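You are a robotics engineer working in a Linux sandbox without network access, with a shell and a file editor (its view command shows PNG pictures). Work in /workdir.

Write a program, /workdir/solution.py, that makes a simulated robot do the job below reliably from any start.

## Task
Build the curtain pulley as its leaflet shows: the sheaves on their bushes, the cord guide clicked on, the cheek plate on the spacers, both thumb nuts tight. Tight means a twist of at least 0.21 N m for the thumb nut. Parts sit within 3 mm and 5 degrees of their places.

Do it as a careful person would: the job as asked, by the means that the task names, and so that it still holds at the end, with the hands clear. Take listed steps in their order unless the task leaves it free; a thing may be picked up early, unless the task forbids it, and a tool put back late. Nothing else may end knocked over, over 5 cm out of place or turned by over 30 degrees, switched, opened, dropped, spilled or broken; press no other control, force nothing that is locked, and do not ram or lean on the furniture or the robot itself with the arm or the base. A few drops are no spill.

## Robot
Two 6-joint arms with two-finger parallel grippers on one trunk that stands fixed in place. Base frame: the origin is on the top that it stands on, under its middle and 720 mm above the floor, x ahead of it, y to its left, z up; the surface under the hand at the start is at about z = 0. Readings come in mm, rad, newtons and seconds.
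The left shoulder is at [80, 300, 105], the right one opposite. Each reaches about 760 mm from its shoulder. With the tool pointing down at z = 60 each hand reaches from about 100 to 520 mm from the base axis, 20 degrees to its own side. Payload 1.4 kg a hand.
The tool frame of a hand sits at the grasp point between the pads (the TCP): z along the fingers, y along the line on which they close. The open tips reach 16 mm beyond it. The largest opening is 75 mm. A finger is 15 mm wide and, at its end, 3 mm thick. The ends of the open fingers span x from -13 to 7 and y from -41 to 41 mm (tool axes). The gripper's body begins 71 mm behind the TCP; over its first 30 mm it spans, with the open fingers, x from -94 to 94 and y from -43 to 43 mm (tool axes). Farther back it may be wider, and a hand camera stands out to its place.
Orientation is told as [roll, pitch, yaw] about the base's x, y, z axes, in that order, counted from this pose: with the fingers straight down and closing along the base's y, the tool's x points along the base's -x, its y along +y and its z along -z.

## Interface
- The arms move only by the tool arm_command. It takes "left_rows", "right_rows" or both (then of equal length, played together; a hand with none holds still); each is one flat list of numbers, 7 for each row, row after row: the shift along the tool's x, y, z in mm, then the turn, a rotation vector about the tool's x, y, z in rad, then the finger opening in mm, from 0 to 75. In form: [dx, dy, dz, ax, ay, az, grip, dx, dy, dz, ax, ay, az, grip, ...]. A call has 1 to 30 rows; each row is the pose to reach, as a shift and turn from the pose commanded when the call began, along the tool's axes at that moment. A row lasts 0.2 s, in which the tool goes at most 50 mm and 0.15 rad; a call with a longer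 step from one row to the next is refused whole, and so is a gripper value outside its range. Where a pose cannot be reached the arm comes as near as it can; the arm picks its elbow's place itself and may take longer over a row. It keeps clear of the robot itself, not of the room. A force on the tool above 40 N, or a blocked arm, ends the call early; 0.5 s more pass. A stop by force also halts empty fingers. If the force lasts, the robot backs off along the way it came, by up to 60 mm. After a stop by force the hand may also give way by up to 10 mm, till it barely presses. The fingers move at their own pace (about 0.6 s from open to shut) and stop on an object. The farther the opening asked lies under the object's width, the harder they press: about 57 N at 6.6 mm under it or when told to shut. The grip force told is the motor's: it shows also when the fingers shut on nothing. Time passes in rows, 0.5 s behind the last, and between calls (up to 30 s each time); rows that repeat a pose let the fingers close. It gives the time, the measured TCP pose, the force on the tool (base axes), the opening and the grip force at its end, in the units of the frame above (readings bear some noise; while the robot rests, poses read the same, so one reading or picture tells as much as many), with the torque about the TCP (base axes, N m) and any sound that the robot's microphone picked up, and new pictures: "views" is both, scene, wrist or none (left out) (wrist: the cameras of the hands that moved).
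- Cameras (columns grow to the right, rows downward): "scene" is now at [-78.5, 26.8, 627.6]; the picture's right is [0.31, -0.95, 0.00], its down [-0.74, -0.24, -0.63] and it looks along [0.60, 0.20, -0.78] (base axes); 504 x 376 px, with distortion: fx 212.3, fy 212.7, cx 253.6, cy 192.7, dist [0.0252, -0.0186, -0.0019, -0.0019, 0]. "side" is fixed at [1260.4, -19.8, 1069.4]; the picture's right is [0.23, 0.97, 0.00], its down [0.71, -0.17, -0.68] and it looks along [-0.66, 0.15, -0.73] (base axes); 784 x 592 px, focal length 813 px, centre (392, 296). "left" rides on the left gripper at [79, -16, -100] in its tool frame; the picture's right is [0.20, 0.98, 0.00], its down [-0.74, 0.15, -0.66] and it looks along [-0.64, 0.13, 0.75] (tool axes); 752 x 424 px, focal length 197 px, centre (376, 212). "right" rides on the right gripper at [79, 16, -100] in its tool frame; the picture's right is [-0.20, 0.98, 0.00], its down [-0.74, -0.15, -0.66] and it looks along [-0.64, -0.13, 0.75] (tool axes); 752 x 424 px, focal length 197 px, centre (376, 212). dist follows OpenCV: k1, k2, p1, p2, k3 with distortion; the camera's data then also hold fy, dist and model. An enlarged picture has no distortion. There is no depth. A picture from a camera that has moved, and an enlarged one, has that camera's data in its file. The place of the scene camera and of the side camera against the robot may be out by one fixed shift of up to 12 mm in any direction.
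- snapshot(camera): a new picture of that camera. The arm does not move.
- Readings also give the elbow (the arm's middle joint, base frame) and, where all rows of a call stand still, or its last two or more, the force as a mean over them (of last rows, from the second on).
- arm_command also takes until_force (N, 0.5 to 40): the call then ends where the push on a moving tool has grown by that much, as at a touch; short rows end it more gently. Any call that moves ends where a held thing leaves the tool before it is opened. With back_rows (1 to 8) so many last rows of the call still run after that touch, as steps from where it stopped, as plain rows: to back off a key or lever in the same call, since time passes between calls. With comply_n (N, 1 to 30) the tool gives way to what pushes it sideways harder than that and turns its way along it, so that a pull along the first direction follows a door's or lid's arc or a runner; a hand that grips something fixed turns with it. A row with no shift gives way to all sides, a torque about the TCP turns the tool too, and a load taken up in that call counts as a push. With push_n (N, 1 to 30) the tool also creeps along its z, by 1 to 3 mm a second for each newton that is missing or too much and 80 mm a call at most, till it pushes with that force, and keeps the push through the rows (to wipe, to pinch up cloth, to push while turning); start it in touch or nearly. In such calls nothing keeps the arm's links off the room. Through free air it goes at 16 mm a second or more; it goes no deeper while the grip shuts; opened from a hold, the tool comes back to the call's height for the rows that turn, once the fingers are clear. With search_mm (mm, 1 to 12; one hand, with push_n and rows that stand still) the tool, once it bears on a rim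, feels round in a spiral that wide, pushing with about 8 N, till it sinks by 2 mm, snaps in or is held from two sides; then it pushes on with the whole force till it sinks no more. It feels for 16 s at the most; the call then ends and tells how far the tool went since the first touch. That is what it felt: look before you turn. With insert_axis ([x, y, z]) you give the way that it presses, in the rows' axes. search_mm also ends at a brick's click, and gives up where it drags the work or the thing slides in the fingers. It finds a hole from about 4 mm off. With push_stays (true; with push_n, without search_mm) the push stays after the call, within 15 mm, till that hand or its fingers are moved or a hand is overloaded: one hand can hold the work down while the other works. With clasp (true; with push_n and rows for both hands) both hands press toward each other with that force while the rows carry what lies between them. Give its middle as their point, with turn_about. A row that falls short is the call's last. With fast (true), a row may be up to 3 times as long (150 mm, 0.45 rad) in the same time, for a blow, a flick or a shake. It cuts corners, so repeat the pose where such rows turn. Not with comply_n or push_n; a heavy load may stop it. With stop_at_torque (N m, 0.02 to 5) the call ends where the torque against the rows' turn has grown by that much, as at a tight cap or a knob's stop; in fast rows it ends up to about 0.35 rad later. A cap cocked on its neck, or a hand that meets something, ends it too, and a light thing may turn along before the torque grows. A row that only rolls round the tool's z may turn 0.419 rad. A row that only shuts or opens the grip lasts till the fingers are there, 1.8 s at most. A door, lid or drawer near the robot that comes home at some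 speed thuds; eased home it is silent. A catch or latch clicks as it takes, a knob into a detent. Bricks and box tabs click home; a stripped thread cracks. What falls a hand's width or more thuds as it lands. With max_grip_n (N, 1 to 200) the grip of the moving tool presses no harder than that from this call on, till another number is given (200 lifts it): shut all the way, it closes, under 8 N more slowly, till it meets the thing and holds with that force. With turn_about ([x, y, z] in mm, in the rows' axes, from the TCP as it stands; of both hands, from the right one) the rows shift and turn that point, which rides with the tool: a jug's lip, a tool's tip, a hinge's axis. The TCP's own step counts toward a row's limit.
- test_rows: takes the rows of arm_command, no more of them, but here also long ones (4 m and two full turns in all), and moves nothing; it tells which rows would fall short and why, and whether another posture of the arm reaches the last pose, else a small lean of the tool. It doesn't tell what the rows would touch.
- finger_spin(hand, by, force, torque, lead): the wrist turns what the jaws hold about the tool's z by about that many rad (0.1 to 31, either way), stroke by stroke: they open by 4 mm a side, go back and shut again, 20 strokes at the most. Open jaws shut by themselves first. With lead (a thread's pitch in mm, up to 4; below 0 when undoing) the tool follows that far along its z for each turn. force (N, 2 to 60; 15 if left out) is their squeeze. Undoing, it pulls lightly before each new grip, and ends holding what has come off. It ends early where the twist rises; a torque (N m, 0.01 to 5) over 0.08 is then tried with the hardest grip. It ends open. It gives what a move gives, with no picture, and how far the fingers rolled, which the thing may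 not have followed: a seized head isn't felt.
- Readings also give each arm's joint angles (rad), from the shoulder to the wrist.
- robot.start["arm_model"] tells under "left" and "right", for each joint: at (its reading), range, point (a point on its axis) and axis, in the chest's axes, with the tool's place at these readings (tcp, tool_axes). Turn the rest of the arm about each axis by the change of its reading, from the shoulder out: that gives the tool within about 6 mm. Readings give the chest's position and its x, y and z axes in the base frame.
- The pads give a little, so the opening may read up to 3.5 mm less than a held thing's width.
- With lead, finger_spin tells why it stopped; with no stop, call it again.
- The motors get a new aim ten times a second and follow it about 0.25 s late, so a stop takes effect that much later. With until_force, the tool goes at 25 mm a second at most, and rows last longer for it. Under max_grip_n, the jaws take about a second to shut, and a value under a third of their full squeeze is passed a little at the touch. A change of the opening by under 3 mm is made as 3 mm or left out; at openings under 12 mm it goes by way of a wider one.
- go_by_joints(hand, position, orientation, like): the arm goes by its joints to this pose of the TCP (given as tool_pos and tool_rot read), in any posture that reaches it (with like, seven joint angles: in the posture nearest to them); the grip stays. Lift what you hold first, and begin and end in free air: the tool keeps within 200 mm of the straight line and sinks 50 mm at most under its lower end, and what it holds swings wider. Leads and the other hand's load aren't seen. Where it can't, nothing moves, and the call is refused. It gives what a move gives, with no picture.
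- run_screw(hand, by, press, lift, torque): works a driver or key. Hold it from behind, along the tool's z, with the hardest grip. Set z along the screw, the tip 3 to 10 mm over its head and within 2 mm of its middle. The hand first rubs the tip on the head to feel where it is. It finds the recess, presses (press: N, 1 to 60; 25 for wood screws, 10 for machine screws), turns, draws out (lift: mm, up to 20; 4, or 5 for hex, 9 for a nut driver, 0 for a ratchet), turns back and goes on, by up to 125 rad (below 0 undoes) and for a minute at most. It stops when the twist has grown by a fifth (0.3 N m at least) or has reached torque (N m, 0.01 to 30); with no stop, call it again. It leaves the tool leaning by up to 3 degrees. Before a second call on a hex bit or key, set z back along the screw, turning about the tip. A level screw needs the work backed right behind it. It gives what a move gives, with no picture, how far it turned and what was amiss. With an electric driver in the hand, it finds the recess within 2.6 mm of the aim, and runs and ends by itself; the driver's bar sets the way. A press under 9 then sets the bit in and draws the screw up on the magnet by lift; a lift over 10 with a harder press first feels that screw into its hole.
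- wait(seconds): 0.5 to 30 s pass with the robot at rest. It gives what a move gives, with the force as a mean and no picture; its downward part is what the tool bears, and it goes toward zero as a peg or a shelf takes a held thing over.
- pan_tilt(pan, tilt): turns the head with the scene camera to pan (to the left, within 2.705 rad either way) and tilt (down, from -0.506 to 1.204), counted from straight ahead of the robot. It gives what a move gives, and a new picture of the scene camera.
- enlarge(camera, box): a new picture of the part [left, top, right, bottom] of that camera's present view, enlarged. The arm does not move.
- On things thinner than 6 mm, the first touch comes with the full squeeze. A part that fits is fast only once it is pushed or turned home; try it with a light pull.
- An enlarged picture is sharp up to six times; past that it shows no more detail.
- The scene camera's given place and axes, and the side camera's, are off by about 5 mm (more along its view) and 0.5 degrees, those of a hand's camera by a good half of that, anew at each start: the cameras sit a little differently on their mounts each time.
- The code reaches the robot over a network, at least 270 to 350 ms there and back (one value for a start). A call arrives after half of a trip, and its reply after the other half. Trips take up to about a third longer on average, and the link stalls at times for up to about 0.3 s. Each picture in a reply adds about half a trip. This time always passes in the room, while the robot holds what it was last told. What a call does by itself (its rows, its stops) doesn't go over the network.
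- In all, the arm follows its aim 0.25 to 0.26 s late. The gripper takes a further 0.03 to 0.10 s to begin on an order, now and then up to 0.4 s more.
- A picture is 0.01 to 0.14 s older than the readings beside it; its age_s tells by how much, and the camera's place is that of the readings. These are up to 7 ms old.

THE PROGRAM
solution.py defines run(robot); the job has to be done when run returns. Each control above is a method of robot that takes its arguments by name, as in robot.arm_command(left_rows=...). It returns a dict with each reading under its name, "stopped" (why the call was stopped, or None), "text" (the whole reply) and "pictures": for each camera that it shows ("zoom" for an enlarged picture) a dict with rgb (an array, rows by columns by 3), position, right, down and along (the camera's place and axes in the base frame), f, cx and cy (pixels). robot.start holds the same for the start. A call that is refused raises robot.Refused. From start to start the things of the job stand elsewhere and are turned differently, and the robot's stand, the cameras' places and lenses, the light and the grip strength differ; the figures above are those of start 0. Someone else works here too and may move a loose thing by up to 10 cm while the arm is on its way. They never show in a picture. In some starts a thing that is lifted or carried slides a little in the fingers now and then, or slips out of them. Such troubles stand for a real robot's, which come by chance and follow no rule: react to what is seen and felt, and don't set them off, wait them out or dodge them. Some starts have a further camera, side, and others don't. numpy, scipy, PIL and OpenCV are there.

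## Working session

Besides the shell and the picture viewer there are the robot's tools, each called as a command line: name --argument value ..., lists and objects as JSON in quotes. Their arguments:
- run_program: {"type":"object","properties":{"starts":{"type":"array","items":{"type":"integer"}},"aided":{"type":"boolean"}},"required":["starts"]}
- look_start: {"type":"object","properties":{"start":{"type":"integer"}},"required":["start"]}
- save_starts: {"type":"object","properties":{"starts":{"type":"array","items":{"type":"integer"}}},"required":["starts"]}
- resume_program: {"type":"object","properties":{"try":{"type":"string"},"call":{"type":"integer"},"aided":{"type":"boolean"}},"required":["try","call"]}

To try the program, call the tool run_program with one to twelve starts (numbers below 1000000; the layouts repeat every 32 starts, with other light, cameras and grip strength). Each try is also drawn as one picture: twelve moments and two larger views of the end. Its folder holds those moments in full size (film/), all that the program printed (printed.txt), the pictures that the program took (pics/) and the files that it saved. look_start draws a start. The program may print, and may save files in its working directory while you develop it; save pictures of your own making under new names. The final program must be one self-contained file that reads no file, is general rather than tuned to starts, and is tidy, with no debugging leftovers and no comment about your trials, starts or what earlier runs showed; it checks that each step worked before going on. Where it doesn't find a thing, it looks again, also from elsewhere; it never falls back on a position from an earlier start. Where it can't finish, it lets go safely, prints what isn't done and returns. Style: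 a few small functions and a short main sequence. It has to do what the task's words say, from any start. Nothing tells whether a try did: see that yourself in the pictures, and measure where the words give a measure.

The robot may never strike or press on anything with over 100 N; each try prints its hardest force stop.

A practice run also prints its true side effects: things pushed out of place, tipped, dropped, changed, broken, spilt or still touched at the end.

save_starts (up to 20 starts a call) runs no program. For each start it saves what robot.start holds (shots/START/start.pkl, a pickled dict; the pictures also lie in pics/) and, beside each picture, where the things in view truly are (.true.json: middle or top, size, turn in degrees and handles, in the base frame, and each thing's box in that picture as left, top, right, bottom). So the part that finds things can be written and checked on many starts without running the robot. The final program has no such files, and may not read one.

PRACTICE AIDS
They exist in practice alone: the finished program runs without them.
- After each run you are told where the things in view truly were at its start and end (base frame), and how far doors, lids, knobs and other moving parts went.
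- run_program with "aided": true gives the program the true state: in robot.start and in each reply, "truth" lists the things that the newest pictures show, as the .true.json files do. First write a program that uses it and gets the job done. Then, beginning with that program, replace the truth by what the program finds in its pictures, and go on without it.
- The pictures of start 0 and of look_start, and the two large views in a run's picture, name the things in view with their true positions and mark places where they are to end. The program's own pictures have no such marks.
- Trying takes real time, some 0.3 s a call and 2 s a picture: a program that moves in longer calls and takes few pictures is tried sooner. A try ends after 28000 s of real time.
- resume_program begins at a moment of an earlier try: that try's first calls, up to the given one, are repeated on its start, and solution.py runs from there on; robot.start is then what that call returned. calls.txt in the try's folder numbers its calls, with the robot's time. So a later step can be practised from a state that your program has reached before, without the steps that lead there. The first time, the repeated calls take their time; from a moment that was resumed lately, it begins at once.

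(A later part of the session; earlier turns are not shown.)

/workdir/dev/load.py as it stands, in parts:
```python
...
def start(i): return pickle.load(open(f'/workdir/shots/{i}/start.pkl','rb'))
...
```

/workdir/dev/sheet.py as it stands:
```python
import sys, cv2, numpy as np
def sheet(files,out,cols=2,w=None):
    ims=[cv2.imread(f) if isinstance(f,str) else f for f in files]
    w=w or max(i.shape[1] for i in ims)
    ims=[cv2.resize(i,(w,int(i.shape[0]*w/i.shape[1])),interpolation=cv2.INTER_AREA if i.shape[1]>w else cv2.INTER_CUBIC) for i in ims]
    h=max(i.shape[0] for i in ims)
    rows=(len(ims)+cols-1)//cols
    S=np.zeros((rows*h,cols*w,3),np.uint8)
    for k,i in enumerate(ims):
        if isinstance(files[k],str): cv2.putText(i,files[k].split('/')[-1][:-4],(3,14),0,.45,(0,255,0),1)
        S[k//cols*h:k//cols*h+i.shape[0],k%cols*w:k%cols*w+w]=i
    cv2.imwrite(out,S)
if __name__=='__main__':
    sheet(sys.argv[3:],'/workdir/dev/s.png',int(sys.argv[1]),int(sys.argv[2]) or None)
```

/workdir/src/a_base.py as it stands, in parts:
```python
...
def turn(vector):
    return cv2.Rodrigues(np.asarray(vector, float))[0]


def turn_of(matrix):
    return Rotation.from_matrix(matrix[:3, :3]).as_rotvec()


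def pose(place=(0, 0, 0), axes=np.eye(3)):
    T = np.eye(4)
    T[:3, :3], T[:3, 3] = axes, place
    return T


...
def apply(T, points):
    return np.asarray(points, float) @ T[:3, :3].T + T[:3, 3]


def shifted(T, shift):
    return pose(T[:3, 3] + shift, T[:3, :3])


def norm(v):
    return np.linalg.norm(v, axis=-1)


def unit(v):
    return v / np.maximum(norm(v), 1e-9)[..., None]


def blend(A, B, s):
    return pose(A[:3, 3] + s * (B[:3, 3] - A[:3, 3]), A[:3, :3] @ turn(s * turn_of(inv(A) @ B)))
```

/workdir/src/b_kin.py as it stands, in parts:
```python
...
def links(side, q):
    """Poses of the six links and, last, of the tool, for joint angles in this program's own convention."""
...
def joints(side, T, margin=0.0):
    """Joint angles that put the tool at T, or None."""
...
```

```bash
cd /workdir; cat > dev/build.py <<'E'
import sys
open('/workdir/solution.py','w').write(''.join(open(f if '/' in f else '/workdir/src/'+f+'.py').read() for f in sys.argv[1:]))
E
cat > src/x_devarm.py <<'E'

import pickle
LOG=[]
def save(): pickle.dump(LOG,open('log.pkl','wb'))
class Arm:
    def __init__(s,robot,name):
        s.robot,s.name,s.side=robot,name,(1 if name=='left' else -1)
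        s.last=robot.start; s.aim=s.read(); s.gap=75
    def read(s): return pose(s.last[s.name+'_tool_pos'],Rotation.from_euler('xyz',s.last[s.name+'_tool_rot']).as_matrix()@DOWN)
    def sync(s,T):
        s.last=s.robot.go_by_joints(hand=s.name,position=T[:3,3].tolist(),orientation=Rotation.from_matrix(T[:3,:3]@DOWN).as_euler('xyz').tolist()); s.aim=T
    def follow(s,path,**kw):
        rows=[];A=s.aim
        for B in path:
            n=int(max(norm(B[:3,3]-A[:3,3])/kw.get('step',40),norm(turn_of(inv(A)@B))/.13))+1
            rows+=[blend(A,B,(k+1)/n) for k in range(n)]; A=B
        kw.pop('step',None)
        for k in range(0,len(rows),30):
            flat=[]
            for T in rows[k:k+30]:
                D=inv(s.aim)@T; flat+=[*D[:3,3],*turn_of(D),s.gap]
            s.last=s.robot.arm_command(**{s.name+'_rows':[float(x) for x in flat]},**kw); s.aim=T
            if s.last['stopped']:
                print('STOP',s.last['stopped']); s.aim=s.read(); break
        return s.last
    def by_joints(s,q):
        q0=joints(s.side,s.aim,-.05); n=int(np.abs(q-q0).max()/.11)+1
        s.follow([links(s.side,q0+(q-q0)*(k+1)/n)[-1] for k in range(n)],step=49)
    def grip(s,gap,**kw):
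        s.gap=gap; return s.follow([s.aim],**kw)
def zoom_at(robot,cam,p,X,times,tag,state=None):
    d=np.array(X,float)-p['position']; z=d@p['along']; u=p['cx']+p['f']*(d@p['right'])/z; v=p['cy']+p['f']*(d@p['down'])/z
    H,W=p['rgb'].shape[:2]; w,h=W/times/2,H/times/2
    u=np.clip(u,w,W-w); v=np.clip(v,h,H-h)
    z=robot.enlarge(camera=cam,box=[int(u-w),int(v-h),int(u+w),int(v+h)])['pictures']['zoom']
    LOG.append(dict(tag=tag,cam=cam,pic=z,state={k:v for k,v in (state or {}).items() if k not in('pictures','text')}))
    return z
def campic(arm):
    p=arm.robot.start['pictures'][arm.name]; s=arm.robot.start
    T=pose(s[arm.name+'_tool_pos'],Rotation.from_euler('xyz',s[arm.name+'_tool_rot']).as_matrix()@DOWN)
    C=arm.read()@inv(T)@pose(p['position'],np.c_[p['right'],p['down'],p['along']])
    return dict(p,position=C[:3,3],right=C[:3,0],down=C[:3,1],along=C[:3,2])
def tool_axes(heading,tilt=0,roll=0):
    return turn(EZ*heading)@turn(-EY*tilt)@turn(EZ*roll)@DOWN
E
cat > src/x_collect.py <<'E'

def run(robot):
    T={t['name']:t for t in robot.start['truth']}
    F=np.array(T['pulley frame']['centre']); rng=np.random.default_rng(1)
    L,R=Arm(robot,'left'),Arm(robot,'right')
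    park=np.array([1.7,-0.3,1.9,1.45,0,0])
    for a in (L,R): a.sync(shifted(a.read(),(0,0,40)))
    for a in (L,R):
        a.by_joints(park*[0,1,1,1,1,1]); a.by_joints(park*[a.side,1,1,1,1,1])
    r=robot.pan_tilt(pan=0,tilt=1.0); p=r['pictures']['scene']; LOG.append(dict(tag='scene',pic=p))
    for X in (F,F+(0,60,0),F-(0,60,0)): zoom_at(robot,'scene',p,X,6,'sframe')
    for a in (L,R):
        a.by_joints(park*[0,1,1,1,1,1])
        n=0
        while n<26:
            head=np.arctan2(F[1]-300*a.side,F[0]-60)
            X=F+rng.uniform([-140,-130,75],[0,130,140])
            A=turn(EZ*head)@turn(-EY*rng.uniform(0,.7))@turn(EX*rng.uniform(-.2,.2))@turn(EZ*rng.uniform(-1.3,1.3))@DOWN
            P=pose(X,A); q=joints(a.side,P,.1)
            if q is None: continue
            C=apply(inv(P),F); C=(C-[79,-16*a.side,-100]); ang=np.degrees(np.arctan2(-C[0],C[2])); 
            if not (0<ang<30 and abs(C[1])<.4*C[2]): continue
            a.by_joints(q); a.last=robot.wait(seconds=.5); n+=1
            zoom_at(robot,a.name,campic(a),F,2.2,'frame',a.last); LOG[-1]['aim']=a.aim
            if n%5==0: zoom_at(robot,a.name,campic(a),F,4,'frame4',a.last)
        a.by_joints(park*[0,1,1,1,1,1])
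        if a is L: a.by_joints(park*[a.side,1,1,1,1,1])
    save()
E
python3 dev/build.py a_base b_kin x_devarm x_collect
```

```text
(no output)
```

run_program --starts '[1]' --aided true

```text
start 1: the program crashed; ended at 0 s after 1 calls; force stops 0; side effects: none; picture: runs/005_start1/film.png
truly, at the start (base frame, mm): bronze bush middle [400.0, -181.0, 12.0], turned -150.0 degrees; red sheave wheel middle [491.0, -238.0, 9.0], turned -179.0 degrees; spacer sleeve middle [252.0, 368.0, 12.0], turned 77.0 degrees; bronze bush middle [208.0, -73.0, 12.0], turned -90.0 degrees; white sheave wheel middle [329.0, 215.0, 9.0], turned -19.0 degrees; spacer sleeve middle [256.0, 43.0, 12.0], turned 79.0 degrees; cheek plate middle [473.0, 244.0, 19.0], turned -71.0 degrees; thumb nut middle [311.0, 296.0, 9.0], turned 111.0 degrees; thumb nut middle [496.0, -115.0, 9.0], turned 20.0 degrees; cord guide middle [246.0, -288.0, 9.0], turned 141.0 degrees; batten rest middle [473.0, 244.0, 8.0], turned -71.0 degrees; pulley frame middle [359.0, -30.0, 29.0], turned -90.0 degrees; curtain pulley leaflet middle [640.0, 9.0, 133.0], turned -90.0 degrees
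truly, at the end (base frame, mm): bronze bush middle [400.0, -181.0, 12.0], turned -150.0 degrees; red sheave wheel middle [491.0, -238.0, 9.0], turned -179.0 degrees; spacer sleeve middle [252.0, 368.0, 12.0], turned 77.0 degrees; bronze bush middle [208.0, -73.0, 12.0], turned -90.0 degrees; white sheave wheel middle [329.0, 215.0, 9.0], turned -19.0 degrees; spacer sleeve middle [256.0, 43.0, 12.0], turned 79.0 degrees; cheek plate middle [473.0, 244.0, 19.0], turned -71.0 degrees; thumb nut middle [311.0, 296.0, 9.0], turned 111.0 degrees; thumb nut middle [496.0, -115.0, 9.0], turned 20.0 degrees; cord guide middle [246.0, -288.0, 9.0], turned 141.0 degrees; batten rest middle [473.0, 244.0, 8.0], turned -71.0 degrees; pulley frame middle [359.0, -30.0, 29.0], turned -90.0 degrees; curtain pulley leaflet middle [640.0, 9.0, 133.0], turned -90.0 degrees
Traceback (most recent call last):
  File "solution.py", line 127, in run
    for a in (L,R): a.sync(shifted(a.read(),(0,0,40)))
                    ~~~~~~^^^^^^^^^^^^^^^^^^^^^^^^^^^^
  File "solution.py", line 87, in sync
    s.last=s.robot.go_by_joints(hand=s.name,position=T[:3,3].tolist(),orientation=Rotation.from_matrix(T[:3,:3]@DOWN).as_euler('xyz').tolist()); s.aim=T
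           ~~~~~~~~~~~~~~~~~~~~^^^^^^^^^^^^^^^^^^^^^^^^^^^^^^^^^^^^^^^^^^^^^^^^^^^^^^^^^^^^^^^^^^^^^^^^^^^^^^^^^^^^^^^^^^^^^^^^^^^^^^^^^^^^^^^^
Refused: it found no way there; nothing moved
```

```bash
cd /workdir; python3 - <<'E'
s=open('src/x_collect.py').read()
s=s.replace("a.sync(shifted(a.read(),(0,0,40)))","a.follow([shifted(a.read(),(0,0,40))]); print(a.aim[:3,3],a.read()[:3,3],turn_of(inv(a.aim)@a.read()))")
open('src/x_collect.py','w').write(s)
s=open('src/x_devarm.py').read()
s=s.replace("        q0=joints(s.side,s.aim,-.05)","        s.aim=s.read(); q0=joints(s.side,s.aim,-.05)")
open('src/x_devarm.py','w').write(s)
E
python3 dev/build.py a_base b_kin x_devarm x_collect
```

```text
(no output)
```

run_program --starts '[1]' --aided true

```text
start 1: the program ran to its end; ended at 318 s after 182 calls; force stops 0; side effects: none; picture: runs/006_start1/film.png
truly, at the start (base frame, mm): bronze bush middle [400.0, -181.0, 12.0], turned -150.0 degrees; red sheave wheel middle [491.0, -238.0, 9.0], turned -179.0 degrees; spacer sleeve middle [252.0, 368.0, 12.0], turned 77.0 degrees; bronze bush middle [208.0, -73.0, 12.0], turned -90.0 degrees; white sheave wheel middle [329.0, 215.0, 9.0], turned -19.0 degrees; spacer sleeve middle [256.0, 43.0, 12.0], turned 79.0 degrees; cheek plate middle [473.0, 244.0, 19.0], turned -71.0 degrees; thumb nut middle [311.0, 296.0, 9.0], turned 111.0 degrees; thumb nut middle [496.0, -115.0, 9.0], turned 20.0 degrees; cord guide middle [246.0, -288.0, 9.0], turned 141.0 degrees; batten rest middle [473.0, 244.0, 8.0], turned -71.0 degrees; pulley frame middle [359.0, -30.0, 29.0], turned -90.0 degrees; curtain pulley leaflet middle [640.0, 9.0, 133.0], turned -90.0 degrees
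truly, at the end (base frame, mm): bronze bush middle [400.0, -181.0, 12.0], turned -150.0 degrees; red sheave wheel middle [491.0, -238.0, 9.0], turned -179.0 degrees; spacer sleeve middle [252.0, 368.0, 12.0], turned 77.0 degrees; bronze bush middle [208.0, -73.0, 12.0], turned -90.0 degrees; white sheave wheel middle [329.0, 215.0, 9.0], turned -19.0 degrees; spacer sleeve middle [256.0, 43.0, 12.0], turned 79.0 degrees; cheek plate middle [473.0, 244.0, 19.0], turned -71.0 degrees; thumb nut middle [311.0, 296.0, 9.0], turned 111.0 degrees; thumb nut middle [496.0, -115.0, 9.0], turned 20.0 degrees; cord guide middle [246.0, -288.0, 9.0], turned 141.0 degrees; pulley frame middle [359.0, -30.0, 29.0], turned -90.0 degrees
[396.5 297.3 162.2] [395.6 297.  147.5] [ 1.0596365e-19 -2.9999865e-03  8.9999865e-06]
[ 399.6 -297.3  166.6] [ 398.9 -297.   148. ] [-1.25050878e-18 -6.99991250e-03 -3.49998542e-05]
```

```bash
cd /workdir; ls runs/006_start1; cat > dev/env.py <<'E'
import pickle, sys, glob, json
for _f in ('a_base','b_kin'): exec(open('/workdir/src/%s.py'%_f).read())
np.set_printoptions(precision=3,suppress=True,linewidth=160)
def readT(s,h): return pose(s[h+'_tool_pos'],Rotation.from_euler('xyz',s[h+'_tool_rot']).as_matrix()@DOWN)
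from sheet import sheet
E
cd dev; python3 -c "
from env import *
L=pickle.load(open('../runs/006_start1/log.pkl','rb'))
for e in L[:18]:
    if 'aim' in e:
        T=readT(e['state'],e['cam']); print(e['aim'][:3,3],T[:3,3]-e['aim'][:3,3],turn_of(T[:3,:3]@e['aim'][:3,:3].T),e['state'][e['cam']+'_contact_force'])
sheet([e['pic']['rgb'][:,:,::-1] for e in L[:2]+L[4:14]],'s.png',3,600)
"
```

```text
calls.txt
film
film.png
log.pkl
pics
printed.txt
solution.py
[290.655  87.121 113.37 ] [0.645 1.379 1.73 ] [-0.005 -0.001  0.009] [0.2, 0.1, 0.0]
[353.632  28.445 139.18 ] [-1.632 -0.845 -1.88 ] [ 0.005 -0.001 -0.004] [-0.9, 0.3, -0.2]
[249.131   6.226 156.329] [ 2.569 -0.526 -0.329] [-0.002  0.006  0.003] [-0.2, 0.2, 0.5]
[233.829   4.622 128.728] [-0.929  0.378  0.972] [ 0.001 -0.001 -0.004] [-0.7, 0.9, -0.5]
[340.425   4.355 156.668] [-1.325  0.845 -0.168] [-0.006 -0.005  0.005] [-1.3, 1.5, -0.8]
[355.037  41.413 155.424] [ 1.663 -1.213 -1.524] [ 0.008  0.01  -0.005] [0.9, 0.0, 0.7]
[315.548 -29.907 109.01 ] [-0.248  0.707  1.89 ] [-0.004 -0.006  0.01 ] [0.0, 0.6, -0.3]
[289.849  44.122 123.175] [ 0.851 -0.822 -1.675] [ 0.009  0.006 -0.007] [1.1, -0.4, 0.5]
[306.537  20.342 137.899] [-0.937  0.658  1.801] [-0.007 -0.008 -0.008] [-0.6, 0.8, -0.2]
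[272.409 -29.011 105.087] [ 0.591 -0.189  0.613] [-0.002  0.005  0.013] [0.5, -0.1, 0.0]
[323.751 -44.875 117.603] [ 0.049 -1.525 -3.003] [ 0.006  0.    -0.004] [1.0, -1.3, 0.7]
[348.753   1.801 111.586] [-0.553  0.599  2.314] [-0.004 -0.002 -0.003] [-1.1, 0.2, 0.3]
```

View /workdir/dev/s.png

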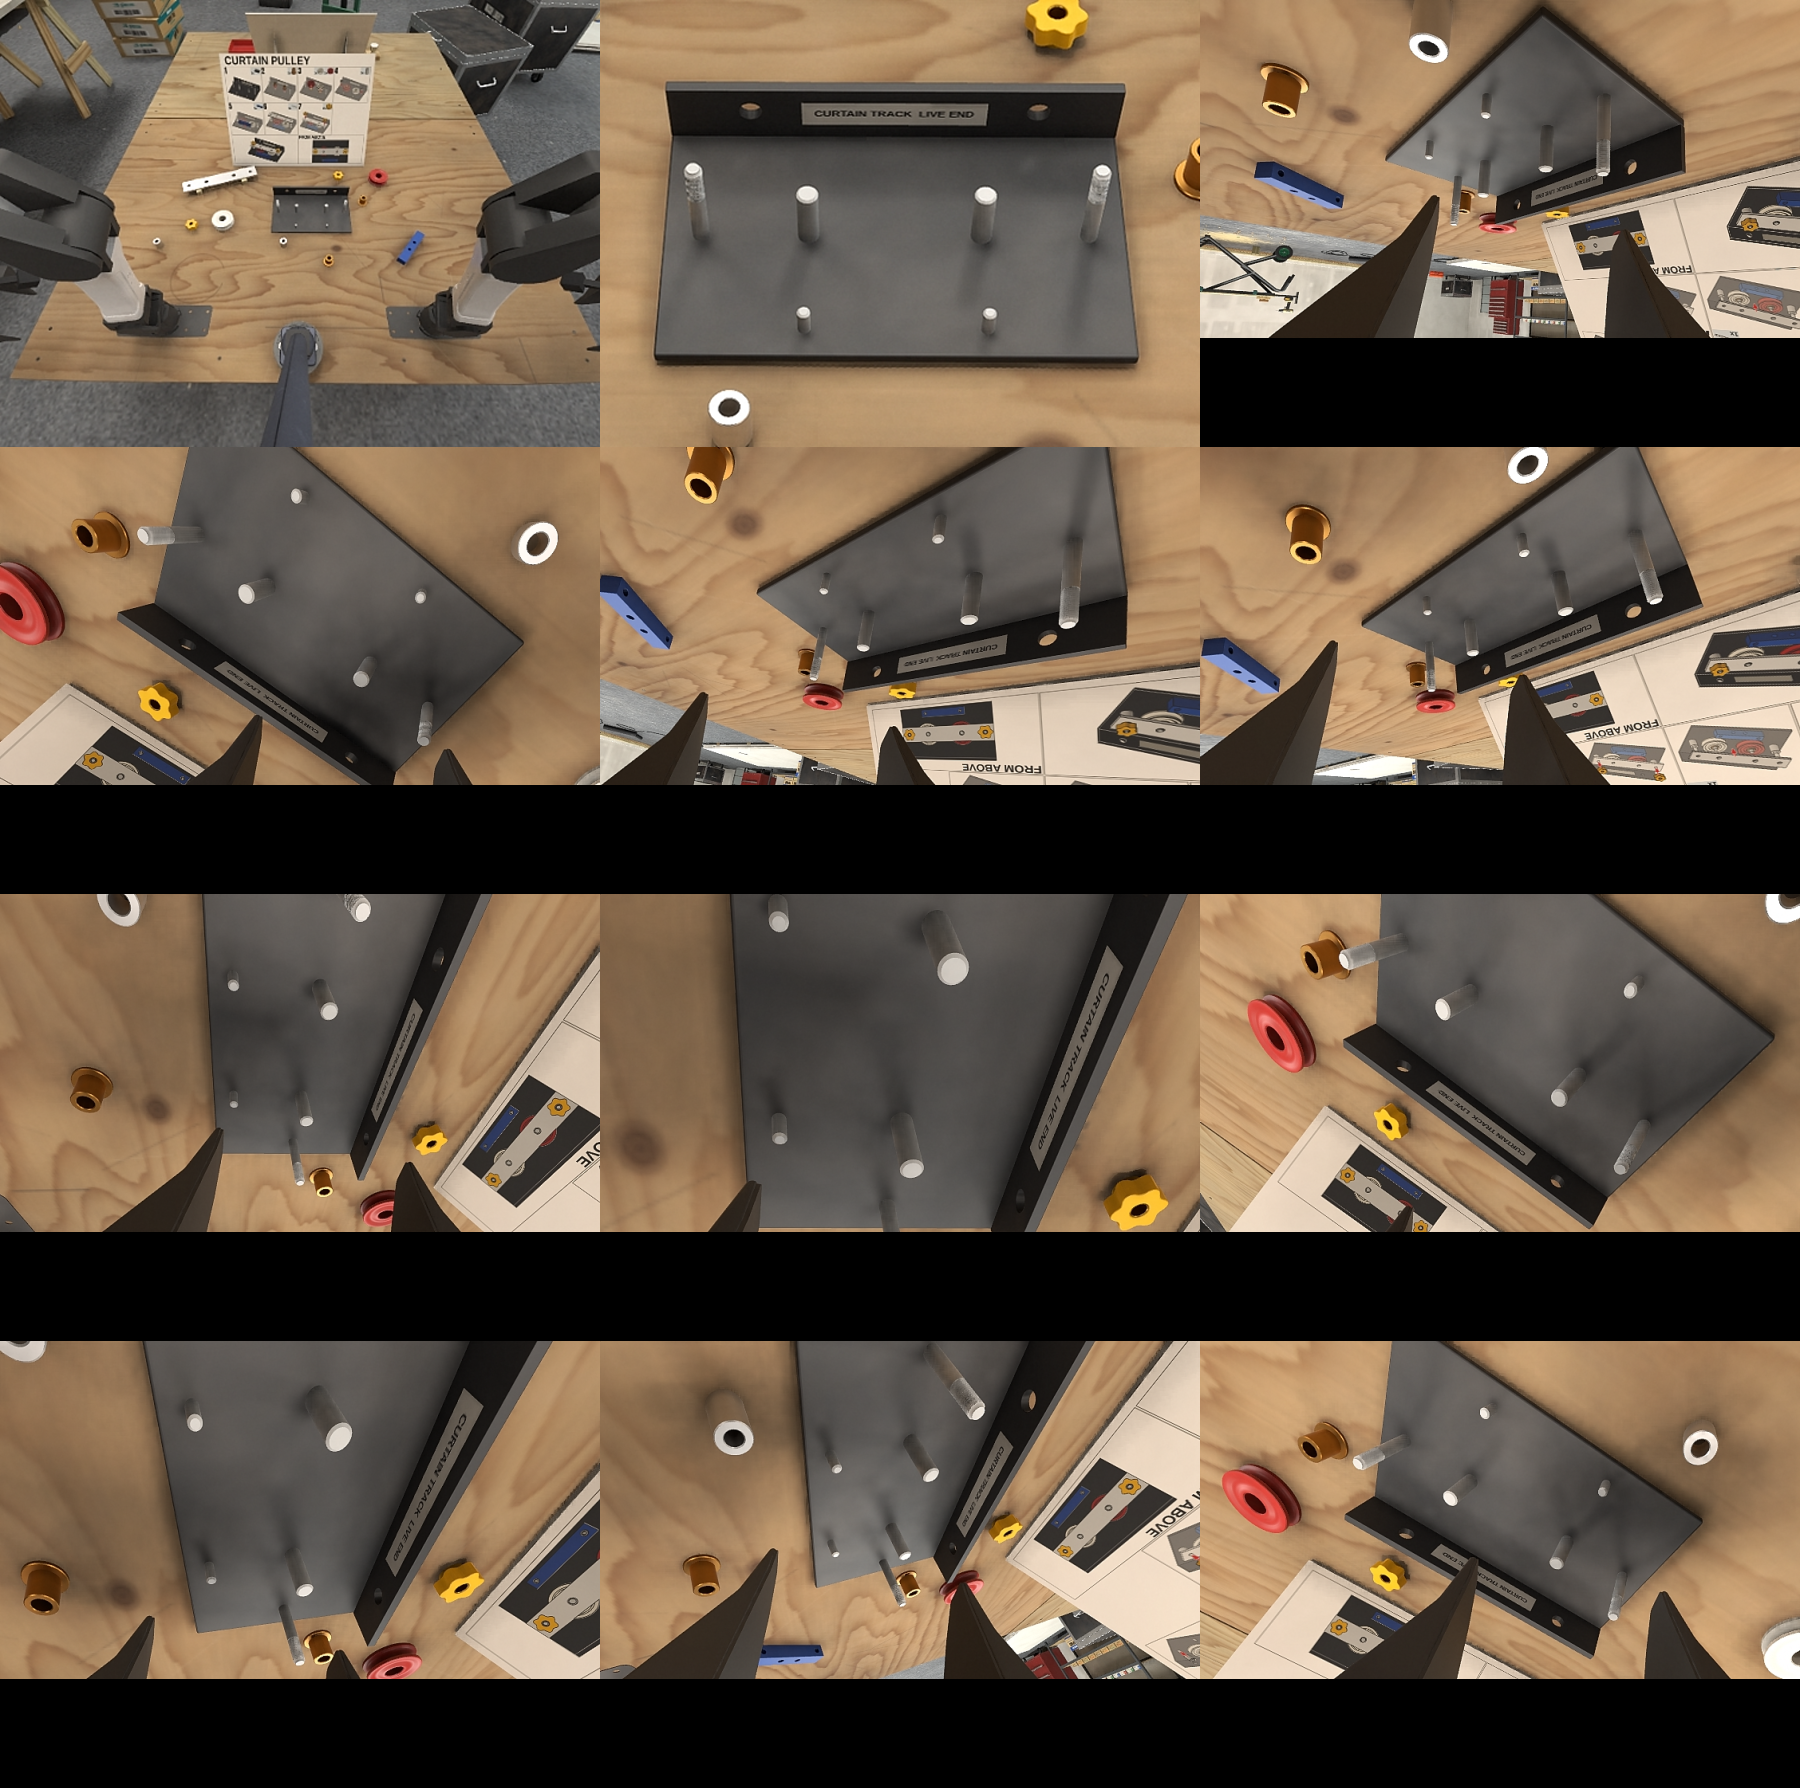

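```bash
cd /workdir; cat > src/c_vision.py <<'E'


class Shape:
    """A rigid thing made of turned bodies along its z, boxes, and drawn lines such as the rims of holes."""

    def __init__(self, turned=(), boxes=(), lines=(), step=1.5):
        self.rods, self.sides, self.boxes = [], [], [np.array(b, float) for b in boxes]
        lines = list(lines)
        for (x, y), profile in turned:
            lines += [circle((x, y, z), r) for r, z in profile]
            for (r0, z0), (r1, z1) in zip(profile, profile[1:]):
                if z1 > z0:
                    self.rods.append((x, y, min(r0, r1), z0, z1))
                if z1 > z0 and r0 == r1:
                    self.sides += [(x, y, z, r0) for z in np.arange(z0 + step / 2, z1, step)]
        for (x0, y0, z0), (x1, y1, z1) in self.boxes:
            corners = [(x0, y0), (x1, y0), (x1, y1), (x0, y1), (x0, y0)]
            lines += [[(x, y, z) for x, y in corners] for z in (z0, z1)]
            lines += [[(x, y, z0), (x, y, z1)] for x, y in corners[:4]]
        points, ways = [], []
        for line in lines:
            for a, b in zip(np.array(line, float), np.array(line, float)[1:]):
                n = int(norm(b - a) / (2 * step)) + 1
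                points += [a + (b - a) * (k + 0.5) / n for k in range(n)]
                ways += [unit(b - a)] * n
        self.points, self.ways, self.sides = np.array(points), np.array(ways), np.reshape(self.sides, (-1, 4))

    def edges(self, eye):
        """Points and directions of all edges, with the limbs of the round bodies as seen from eye."""
        toward = eye[:2] - self.sides[:, :2]
        angle, spread = np.arctan2(toward[:, 1], toward[:, 0]), np.arccos(np.minimum(self.sides[:, 3] / norm(toward), 1))
        limbs = [self.sides[:, :3] + self.sides[:, 3:] * np.c_[np.cos(a), np.sin(a), 0 * a]
                 for a in (angle + spread, angle - spread)]
        return np.vstack([self.points] + limbs), np.vstack([self.ways, np.tile(EZ, (2 * len(angle), 1))])

    def hides(self, points, eye, grow=-0.12):
        """Which points lie behind or within this shape, seen from eye."""
        ray = eye - points
        ray[np.abs(ray) < 1e-6] = 1e-6
        hidden = np.zeros(len(points), bool)
        for low, high in self.boxes:
            a, b = (low - grow - points) / ray, (high + grow - points) / ray
            hidden |= np.maximum(np.minimum(a, b).max(1), 0) < np.minimum(np.maximum(a, b).min(1), 1)
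        flat = (ray[:, :2] ** 2).sum(1)
        for x, y, r, z0, z1 in self.rods:
            a, b = (z0 - grow - points[:, 2]) / ray[:, 2], (z1 + grow - points[:, 2]) / ray[:, 2]
            first, last = np.maximum(np.minimum(a, b), 0), np.minimum(np.maximum(a, b), 1)
            off = points[:, :2] - (x, y)
            nearest = np.clip(-(off * ray[:, :2]).sum(1) / flat, first, last)
            hidden |= (first < last) & (norm(off + nearest[:, None] * ray[:, :2]) < r + grow)
        return hidden


def circle(centre, radius, u=EX, v=EY):
    n = int(np.clip(radius * 4, 24, 80))
    angle = np.linspace(0, 2 * np.pi, n + 1)[:, None]
    return np.array(centre) + (u * np.cos(angle) + v * np.sin(angle)) * radius / np.cos(np.pi / n)


class View:
    """A picture without distortion and the pose of its camera."""

    def __init__(self, picture, camera=None):
        self.rgb, self.f, self.centre = picture["rgb"], picture["f"], np.array([picture["cx"], picture["cy"]]) - 0.5
        self.told = pose(picture["position"], np.c_[picture["right"], picture["down"], picture["along"]])
        self.camera = self.told if camera is None else camera
        self.image = cv2.GaussianBlur(np.sqrt(self.rgb.astype(np.float32) + 8) * 22, (0, 0), 0.7)
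        self.size = np.array(self.rgb.shape[1::-1])

    def project(self, points):
        p = apply(inv(self.camera), points)
        return p[..., :2] / np.maximum(p[..., 2:], 1e-3) * self.f + self.centre

    def ray(self, pixels):
        p = (np.asarray(pixels, float) - self.centre) / self.f
        return np.concatenate([p, np.ones_like(p[..., :1])], -1) @ self.camera[:3, :3].T

    def on_level(self, pixels, z):
        ray = self.ray(pixels)
        return self.camera[:3, 3] + ray * (z - self.camera[2, 3]) / ray[..., 2:]

    def within(self, pixels, border=2):
        return np.all((pixels > border) & (pixels < self.size - 1 - border), -1)

    def sample(self, pixels, image=None):
        p = np.asarray(pixels, np.float32).reshape(len(pixels), -1, 2)
        values = cv2.remap(self.image if image is None else image, p, None, cv2.INTER_LINEAR, None, cv2.BORDER_REPLICATE)
        return values.reshape(np.shape(pixels)[:-1] + (-1,))

    def outline(self, shape, T, others=()):
        """The edge points of a shape at T that this view shows: their places, pixels and normals in the picture."""
        eye = self.camera[:3, 3]
        points, ways = shape.edges(apply(inv(T), eye))
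        seen = ~shape.hides(points, apply(inv(T), eye))
        points, ways = apply(T, points[seen]), ways[seen] @ T[:3, :3].T
        seen = self.within(self.project(points))
        for other, U in others:
            seen &= ~other.hides(apply(inv(U), points), apply(inv(U), eye), 0.3)
        pixels = self.project(points[seen])
        way = unit(self.project(points[seen] + 0.1 * ways[seen]) - pixels)
        return points[seen], pixels, np.c_[-way[:, 1], way[:, 0]]

    def edge_offsets(self, pixels, normals, reach):
        """How far along each normal the likeliest edge lies, and how clear it is from 0 to 1."""
        step = max(0.5, reach / 16)
        offsets = np.arange(-reach - 2 * step, reach + 2.1 * step, step)
        line = pixels[:, None] + offsets[:, None] * normals[:, None]
        way = np.c_[normals[:, 1], -normals[:, 0]][:, None]
        profile = sum(self.sample(line + s * way) for s in (-1.5, 0, 1.5)) / 3
        slope = norm(profile[:, 2:] - profile[:, :-2]) / (2 * step) / np.sqrt(3)
        before, here, after = slope[:, :-2], slope[:, 1:-1], slope[:, 2:]
        clear = here / (here + 6) * (here >= before) * (here > after)
        k = np.argmax(clear * np.exp(-0.7 * (offsets[2:-2] / reach) ** 2), 1)
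        before, here, after, clear = (a[np.arange(len(k)), k] for a in (before, here, after, clear))
        between = 0.5 * (before - after) / np.minimum(before - 2 * here + after, -1e-6)
        return offsets[2:-2][k] + np.clip(between, -1, 1) * step, clear


def refine(views, shape, T, spread, others=(), reach=4.0, prior=None):
    """Fit a shape's pose to the edges in the views.

    spread: how far the pose may lie from prior, as three shifts and three turns in the shape's own axes.
    Returns the pose, the share of the outline that lies on edges, and the information matrix of the fit.
    """
    prior = T if prior is None else prior
    stiff = np.diag(1 / np.square(spread))
    for shrink in (1, 1, 0.6, 0.35, 0.2, 0.1, 0, 0):
        rows, gaps, weights, widths = [], [], [], []
        for view in views:
            points, pixels, normals = view.outline(shape, T, others)
            if len(points) < 8:
                continue
            scale = view.f / norm(points - view.camera[:3, 3]).mean()
            width = max(2.0, reach * shrink * scale)
            gap, clear = view.edge_offsets(pixels, normals, width)
            slope = np.stack([((view.project(points + 0.01 * axis) - pixels) * normals).sum(1) * 100
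                              for axis in T[:3, :3].T], 1)
            rows.append(np.c_[slope, np.cross(apply(inv(T), points), slope)])
            gaps.append(gap)
            weights.append(clear)
            widths.append(np.full(len(gap), width))
        if not rows:
            return T, 0.0, np.zeros((6, 6))
        J, gap, clear, width = (np.concatenate(a) for a in (rows, gaps, weights, widths))
        back = inv(T) @ prior
        change = np.zeros(6)
        for narrow in (0.6, 0.4, 0.3, 0.3):
            weight = clear ** 2 / (1 + ((gap - J @ change) / (narrow * width)) ** 2) ** 2 / (0.5 * width) ** 2
            information = J.T @ (J * weight[:, None])
            change = np.linalg.solve(information + stiff, J.T @ (gap * weight) + stiff @ np.r_[back[:3, 3], turn_of(back)])
        T = T @ pose(change[:3], turn(change[3:]))
    return T, float(np.mean((np.abs(gap - J @ change) < 1.2) * np.minimum(clear * 2, 1))), information
E
cd dev; sed -i "s/('a_base','b_kin')/('a_base','b_kin','c_vision')/" env.py; cat >> env.py <<'E'
def draw(v,items,others=(),k=1,crop=None):
    im=cv2.resize(v.rgb[:,:,::-1].copy(),None,fx=k,fy=k,interpolation=cv2.INTER_CUBIC); allp=[]
    for sh,T in items:
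        _,px,_=v.outline(sh,T,others); allp.append(px)
        for u in px: cv2.circle(im,(int(round(((u[0]+.5)*k-.5)*4)),int(round(((u[1]+.5)*k-.5)*4))),2,(0,255,0),-1,cv2.LINE_8,2)
    if crop:
        p=np.vstack(allp)*k
        if len(p):
            c=((p.min(0)+p.max(0))/2).astype(int); h=int(max(p.max(0)-p.min(0))/2*crop)+5
            im=cv2.copyMakeBorder(im,h,h,h,h,0)[c[1]:c[1]+2*h,c[0]:c[0]+2*h]
    return im
E
python3 -c "
from env import *
L=pickle.load(open('../runs/006_start1/log.pkl','rb'))
v=View(L[1]['pic']); k=504/600
for n,u,z in [('FL',(655,356),6),('FR',(1138,358),6),('wallTL',(667,84),44),('wallTR',(1125,85),44),('wall footL',(673,135),6),('studL top',(693,169),58),('studL foot',(701,237),6),('studR',(1102,171),58),('axL',(807,195),42),('axLfoot',(809,236),6),('axR',(986,195),42),('pegL',(803,313),20),('pegLfoot',(804,330),6),('pegR',(989,314),20)]:
    print(n,v.on_level(np.array([u[0]-600,u[1]])*k,z)-[359,-30,0])
"
```

```text
FL [-57.62  114.731   6.   ]
FR [ -58.32  -105.156    6.   ]
wallTL [ 72.493 113.64   44.   ]
wallTR [  72.231 -105.954   44.   ]
wall footL [ 72.7   114.129   6.   ]
studL top [ 9.276 96.827 58.   ]
studL foot [ 9.564 97.054  6.   ]
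studR [  8.44  -87.386  58.   ]
axL [ 7.017 45.699 42.   ]
axLfoot [10.245 45.402  6.   ]
axR [  7.156 -36.343  42.   ]
pegL [-43.295  47.25   20.   ]
pegLfoot [-43.386  47.059   6.   ]
pegR [-43.696 -36.96   20.   ]
```

```bash
cd /workdir; cat >> src/c_vision.py <<'E'


def edge_maps(view, shrink):
    """How clear an edge is at each place of the shrunken picture, for each of twelve directions of its normal."""
    small = cv2.GaussianBlur(cv2.resize(view.image, None, fx=1 / shrink, fy=1 / shrink, interpolation=cv2.INTER_AREA), (0, 0), 0.6)
    gx, gy = cv2.Sobel(small, -1, 1, 0) / 8, cv2.Sobel(small, -1, 0, 1) / 8
    xx, yy, xy = (gx * gx).mean(2), (gy * gy).mean(2), (gx * gy).mean(2)
    strength, angle = np.sqrt(xx + yy), 0.5 * np.arctan2(2 * xy, xx - yy)
    maps = []
    for k in range(12):
        clear = strength / (strength + 8) * np.cos(angle - k * np.pi / 12) ** 8
        maps.append(cv2.GaussianBlur(clear - cv2.blur(clear, (7, 7)) * 0.7, (0, 0), 0.7).astype(np.float32))
    return maps


def seek(view, shape, guesses, radius, others=(), level=False, keep=3):
    """The poses, best first, at which a shape's outline matches the picture within radius of the guesses.

    The shape is shifted across the line of sight, or with level, at its height.
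    """
    eye, start = view.camera[:3, 3], guesses[0][:3, 3]
    scale = view.f / max(apply(inv(view.camera), start)[2], 20)
    extent = np.ptp(shape.points, axis=0).max()
    shrink = max(1.0, scale * max(0.6, extent / 150))
    maps, reach = edge_maps(view, shrink), int(radius * scale / shrink) + 1
    maps = [np.pad(m, reach + 1) for m in maps]
    falloff = 1 - 0.25 * (np.mgrid[-reach:reach + 1, -reach:reach + 1] ** 2).sum(0) / reach ** 2
    found = []
    for T in guesses:
        _, pixels, normals = view.outline(shape, T, others)
        if len(pixels) < 12:
            continue
        every = len(pixels) // 250 + 1
        cells = np.rint((pixels[::every] + 0.5) / shrink - 0.5).astype(int) + 1
        kinds = np.rint(np.arctan2(normals[::every, 1], normals[::every, 0]) * 12 / np.pi).astype(int) % 12
        score = sum(maps[k][v:v + 2 * reach + 1, u:u + 2 * reach + 1] for k, (u, v) in zip(kinds, cells))
        score = score * falloff / len(cells)
        for _ in range(keep):
            v, u = np.unravel_index(np.argmax(score), score.shape)
            middle = apply(T, shape.points.mean(0))
            pixel = view.project(middle) + (np.array([u, v]) - reach) * shrink
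            place = view.on_level(pixel, middle[2]) if level else eye + unit(view.ray(pixel)) * norm(middle - eye)
            found.append((score[v, u], shifted(T, place - middle)))
            score[max(v - 3, 0):v + 4, max(u - 3, 0):u + 4] = -1
    return [T for _, T in sorted(found, key=lambda f: -f[0])[:keep]]
E
cd dev; cat > geo_frame.py <<'E'
from env import *
from scipy.optimize import least_squares
L=[e for e in pickle.load(open('../runs/006_start1/log.pkl','rb')) if e['tag'].startswith('frame')]
G=dict(t=6,wy=61,wz=44,sx=92,sy=0,sr=4,sz=58,sc=1.3,sch=1.3,ax=41,ay=0,ar=5,az=38,ac=1.3,ach=1.3,px=42,py=-52,pr=3,pz=20,pc=1,pch=1)
def make(g,step=1.5):
    tu=[]
    for s in(-1,1):
        for k in 'sap':
            tu.append(((s*g[k+'x'],g[k+'y']),[(g[k+'r'],g['t']),(g[k+'r'],g[k+'z']-g[k+'ch']),(g[k+'r']-g[k+'c'],g[k+'z'])]))
    return Shape(tu,[((-110,-67,0),(110,67,g['t'])),((-110,g['wy'],g['t']),(110,67,g['wz']))],step=step)
if __name__=='__main__':
    F=pose((359,-30,0),turn(-EZ*np.pi/2)); sh=make(G); out=[]; ims=[]
    import time; t0=time.time()
    for e in L:
        v=View(e['pic']); eye=v.camera[:3,3]; ax=unit(F[:3,3]-eye)
        gs=[pose(F[:3,3],turn(ax*a)@F[:3,:3]) for a in np.radians(np.arange(-6,7,2))]
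        best=max((refine([v],sh,T,[20,20,20,.1,.1,.1],reach=5) for T in seek(v,sh,gs,25)),key=lambda r:r[1])
        T=best[0]; out.append(T); E=F@inv(T)
        Tr=readT(e['state'],e['cam'])
        print(e['cam'],'%.2f'%best[1],(E@Tr)[:3,3]-Tr[:3,3],np.degrees(turn_of(E)))
        ims.append(draw(v,[(sh,T)]))
    print(time.time()-t0); pickle.dump(out,open('ff.pkl','wb'))
    sheet(ims[:6],'s.png',2)
E
python3 geo_frame.py | awk 'NR%3==0'
```

```text
left 0.70 [-10.142  -4.591  -2.403] [ 0.263 -0.532 -0.362]
left 0.66 [-9.011 -2.041 -8.481] [-1.248 -1.011 -0.389]
left 0.83 [-7.307 -1.179 -5.651] [-0.236 -0.952 -0.488]
left 0.62 [-11.138  -1.879 -10.17 ] [-0.166 -2.71  -0.195]
left 0.45 [ -3.181 -12.865  -0.082] [ 1.364 -0.694 -0.881]
left 0.70 [-9.587 -4.795 -3.983] [-0.206 -0.366 -0.342]
left 0.51 [ -4.045 -11.252   2.902] [ 1.04  -0.73   1.315]
left 0.66 [-9.261 -9.398 -4.873] [-0.423 -0.838 -0.286]
left 0.70 [-11.931  -0.252  -4.21 ] [ 0.095 -2.224 -0.466]
left 0.71 [-8.282 -8.202 -1.436] [-0.532 -0.124 -0.292]
right 0.80 [-5.542  7.198  8.961] [ 3.527 -1.722 -4.017]
right 0.75 [-6.007 10.258  3.911] [ 3.317 -2.029 -4.716]
right 0.60 [-3.523 14.414  6.592] [ 4.925 -0.798 -4.462]
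right 0.61 [-5.058  2.905 10.758] [ 3.689 -0.761 -2.361]
right 0.70 [-13.485  13.708  14.45 ] [ 3.584  0.766 -4.151]
right 0.64 [-15.039  11.51   10.907] [ 4.126  1.121 -3.505]
right 0.53 [ 2.776 10.253  7.075] [ 3.955 -0.916 -3.043]
right 0.50 [1.122 9.507 6.089] [ 5.372 -0.851 -3.128]
right 0.62 [-3.765 10.722 22.134] [ 2.124  2.264 -3.238]
right 0.51 [-2.124 14.767  6.818] [ 3.844  0.618 -3.375]
12.342583894729614
```

View /workdir/dev/s.png

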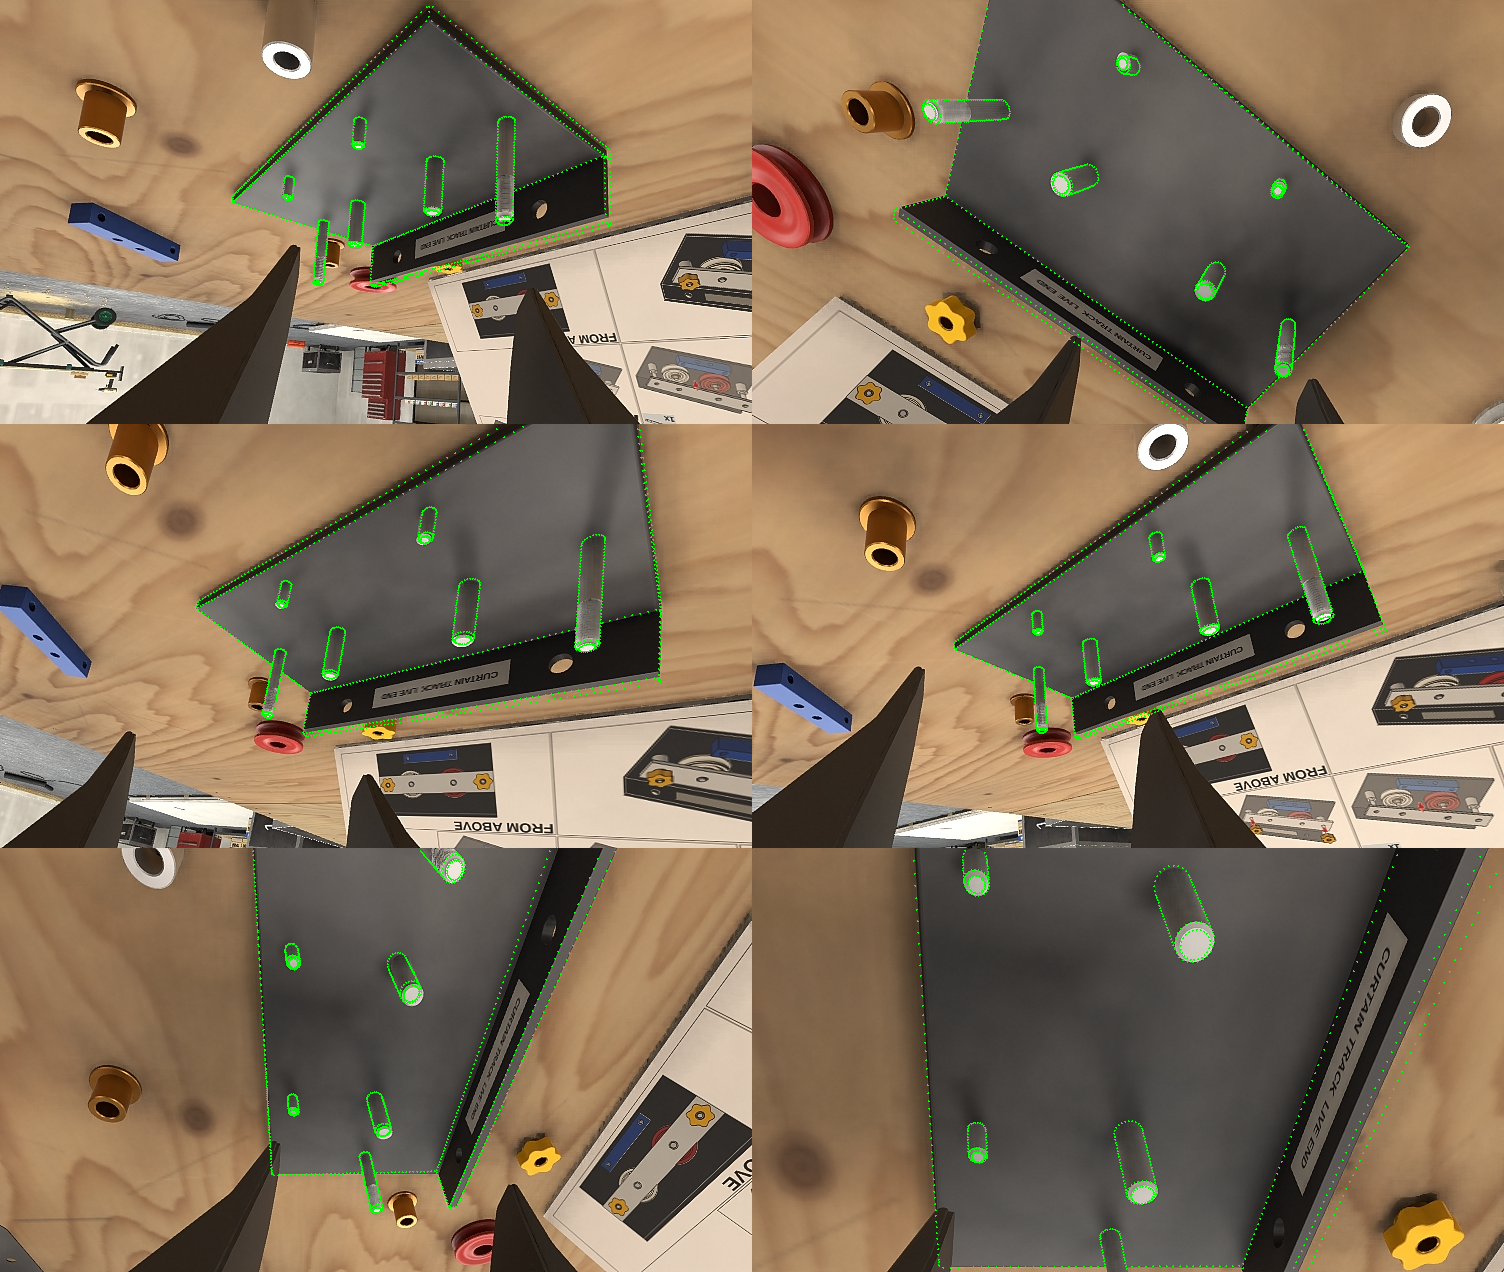

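```bash
cd /workdir/dev; cat > ba.py <<'E'
from env import *
def bundle(make,G,free,views,poses,spread,iters=8,others=None,reach0=2.5,verbose=True):
    G={k:v+(1e-3*(i%7+1) if k in free else 0) for i,(k,v) in enumerate(G.items())}
    for it in range(iters):
        sh=make(G); shs=[make(dict(G,**{k:G[k]+1e-5})) for k in free]
        H=np.eye(len(free))*.5; b=np.zeros(len(free)); sc=[]
        reach=reach0*max(0,1-it/(iters-3))
        for i,v in enumerate(views):
            oth=others[i] if others else ()
            T,s,_=refine([v],sh,poses[i],spread,oth,reach=reach); poses[i]=T; sc.append(s)
            eye=apply(inv(T),v.camera[:3,3]); P,W=sh.edges(eye); ok=~sh.hides(P,eye)
            px=v.project(apply(T,P)); ok&=v.within(px)
            for o,U in oth: ok&=~o.hides(apply(inv(U)@T,P),apply(inv(U),v.camera[:3,3]),.3)
            way=unit(v.project(apply(T,P+.1*W))-px)[ok]; n=np.c_[-way[:,1],way[:,0]]; px=px[ok]
            width=max(2.,reach*v.f/norm(eye)); gap,clear=v.edge_offsets(px,n,width)
            slope=np.stack([((v.project(apply(T,P[ok]+.01*a))-px)*n).sum(1)*100 for a in np.eye(3)],1)
            J=np.c_[slope,np.cross(P[ok],slope)]
            K=np.stack([((v.project(apply(T,s2.edges(eye)[0][ok]))-px)*n).sum(1)*1e5 if len(s2.edges(eye)[0])==len(P) else np.zeros(len(px)) for s2 in shs],1)
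            w=clear**2/(1+(gap/(.5*width))**2)**2
            A=np.linalg.inv(J.T@(J*w[:,None])+np.diag(1/np.square(spread))); B=J.T@(K*w[:,None])
            H+=K.T@(K*w[:,None])-B.T@A@B; b+=K.T@(w*gap)-B.T@A@(J.T@(w*gap))
        d=np.linalg.solve(H,b)
        for k,x in zip(free,d): G[k]+=x*(1.5 if it<iters-2 else 1)
    if verbose: print('score %.3f'%np.mean(sc),{k:round(float(G[k]),2) for k in G})
    return G,poses
E
cat > geo2.py <<'E'
from ba import *
from geo_frame import L,G
G=dict(G,wy=62,wz=42,hx=110,y0=-67,y1=67,zb=0.0,ac=1,ach=1)
def make(g,step=1.5):
    tu=[]
    for s in(-1,1):
        for k in 'sap':
            tu.append(((s*g[k+'x'],g[k+'y']),[(g[k+'r'],g['t']),(g[k+'r'],g[k+'z']-g[k+'ch']),(g[k+'r']-g[k+'c'],g[k+'z'])]))
    return Shape(tu,[((-g['hx'],g['y0'],g['zb']),(g['hx'],g['y1'],g['t'])),((-g['hx'],g['wy'],g['t']),(g['hx'],g['y1'],g['wz']))],step=step)
P=pickle.load(open('ff.pkl','rb')); V=[View(e['pic']) for e in L]
G,P=bundle(make,G,[k for k in G if k not in('sx','sy','sz')],V,P,[20,20,20,.1,.1,.1],iters=10)
pickle.dump(P,open('ff2.pkl','wb'))
sheet([draw(V[i],[(make(G),P[i])],k=2) for i in (5,11)],'s.png',1)
E
time python3 geo2.py
```

```text
score 0.871 {'t': 7.79, 'wy': 60.16, 'wz': 41.49, 'sx': 92.0, 'sy': 0.0, 'sr': 4.01, 'sz': 58.0, 'sc': 1.07, 'sch': 2.04, 'ax': 41.01, 'ay': 0.01, 'ar': 4.98, 'az': 38.89, 'ac': -0.0, 'ach': 0.01, 'px': 42.03, 'py': -52.99, 'pr': 2.98, 'pz': 20.95, 'pc': -0.01, 'pch': -0.0, 'hx': 109.67, 'y0': -67.77, 'y1': 66.11, 'zb': 2.7}
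real	0m35.828s
user	0m29.827s
sys	0m0.404s
```

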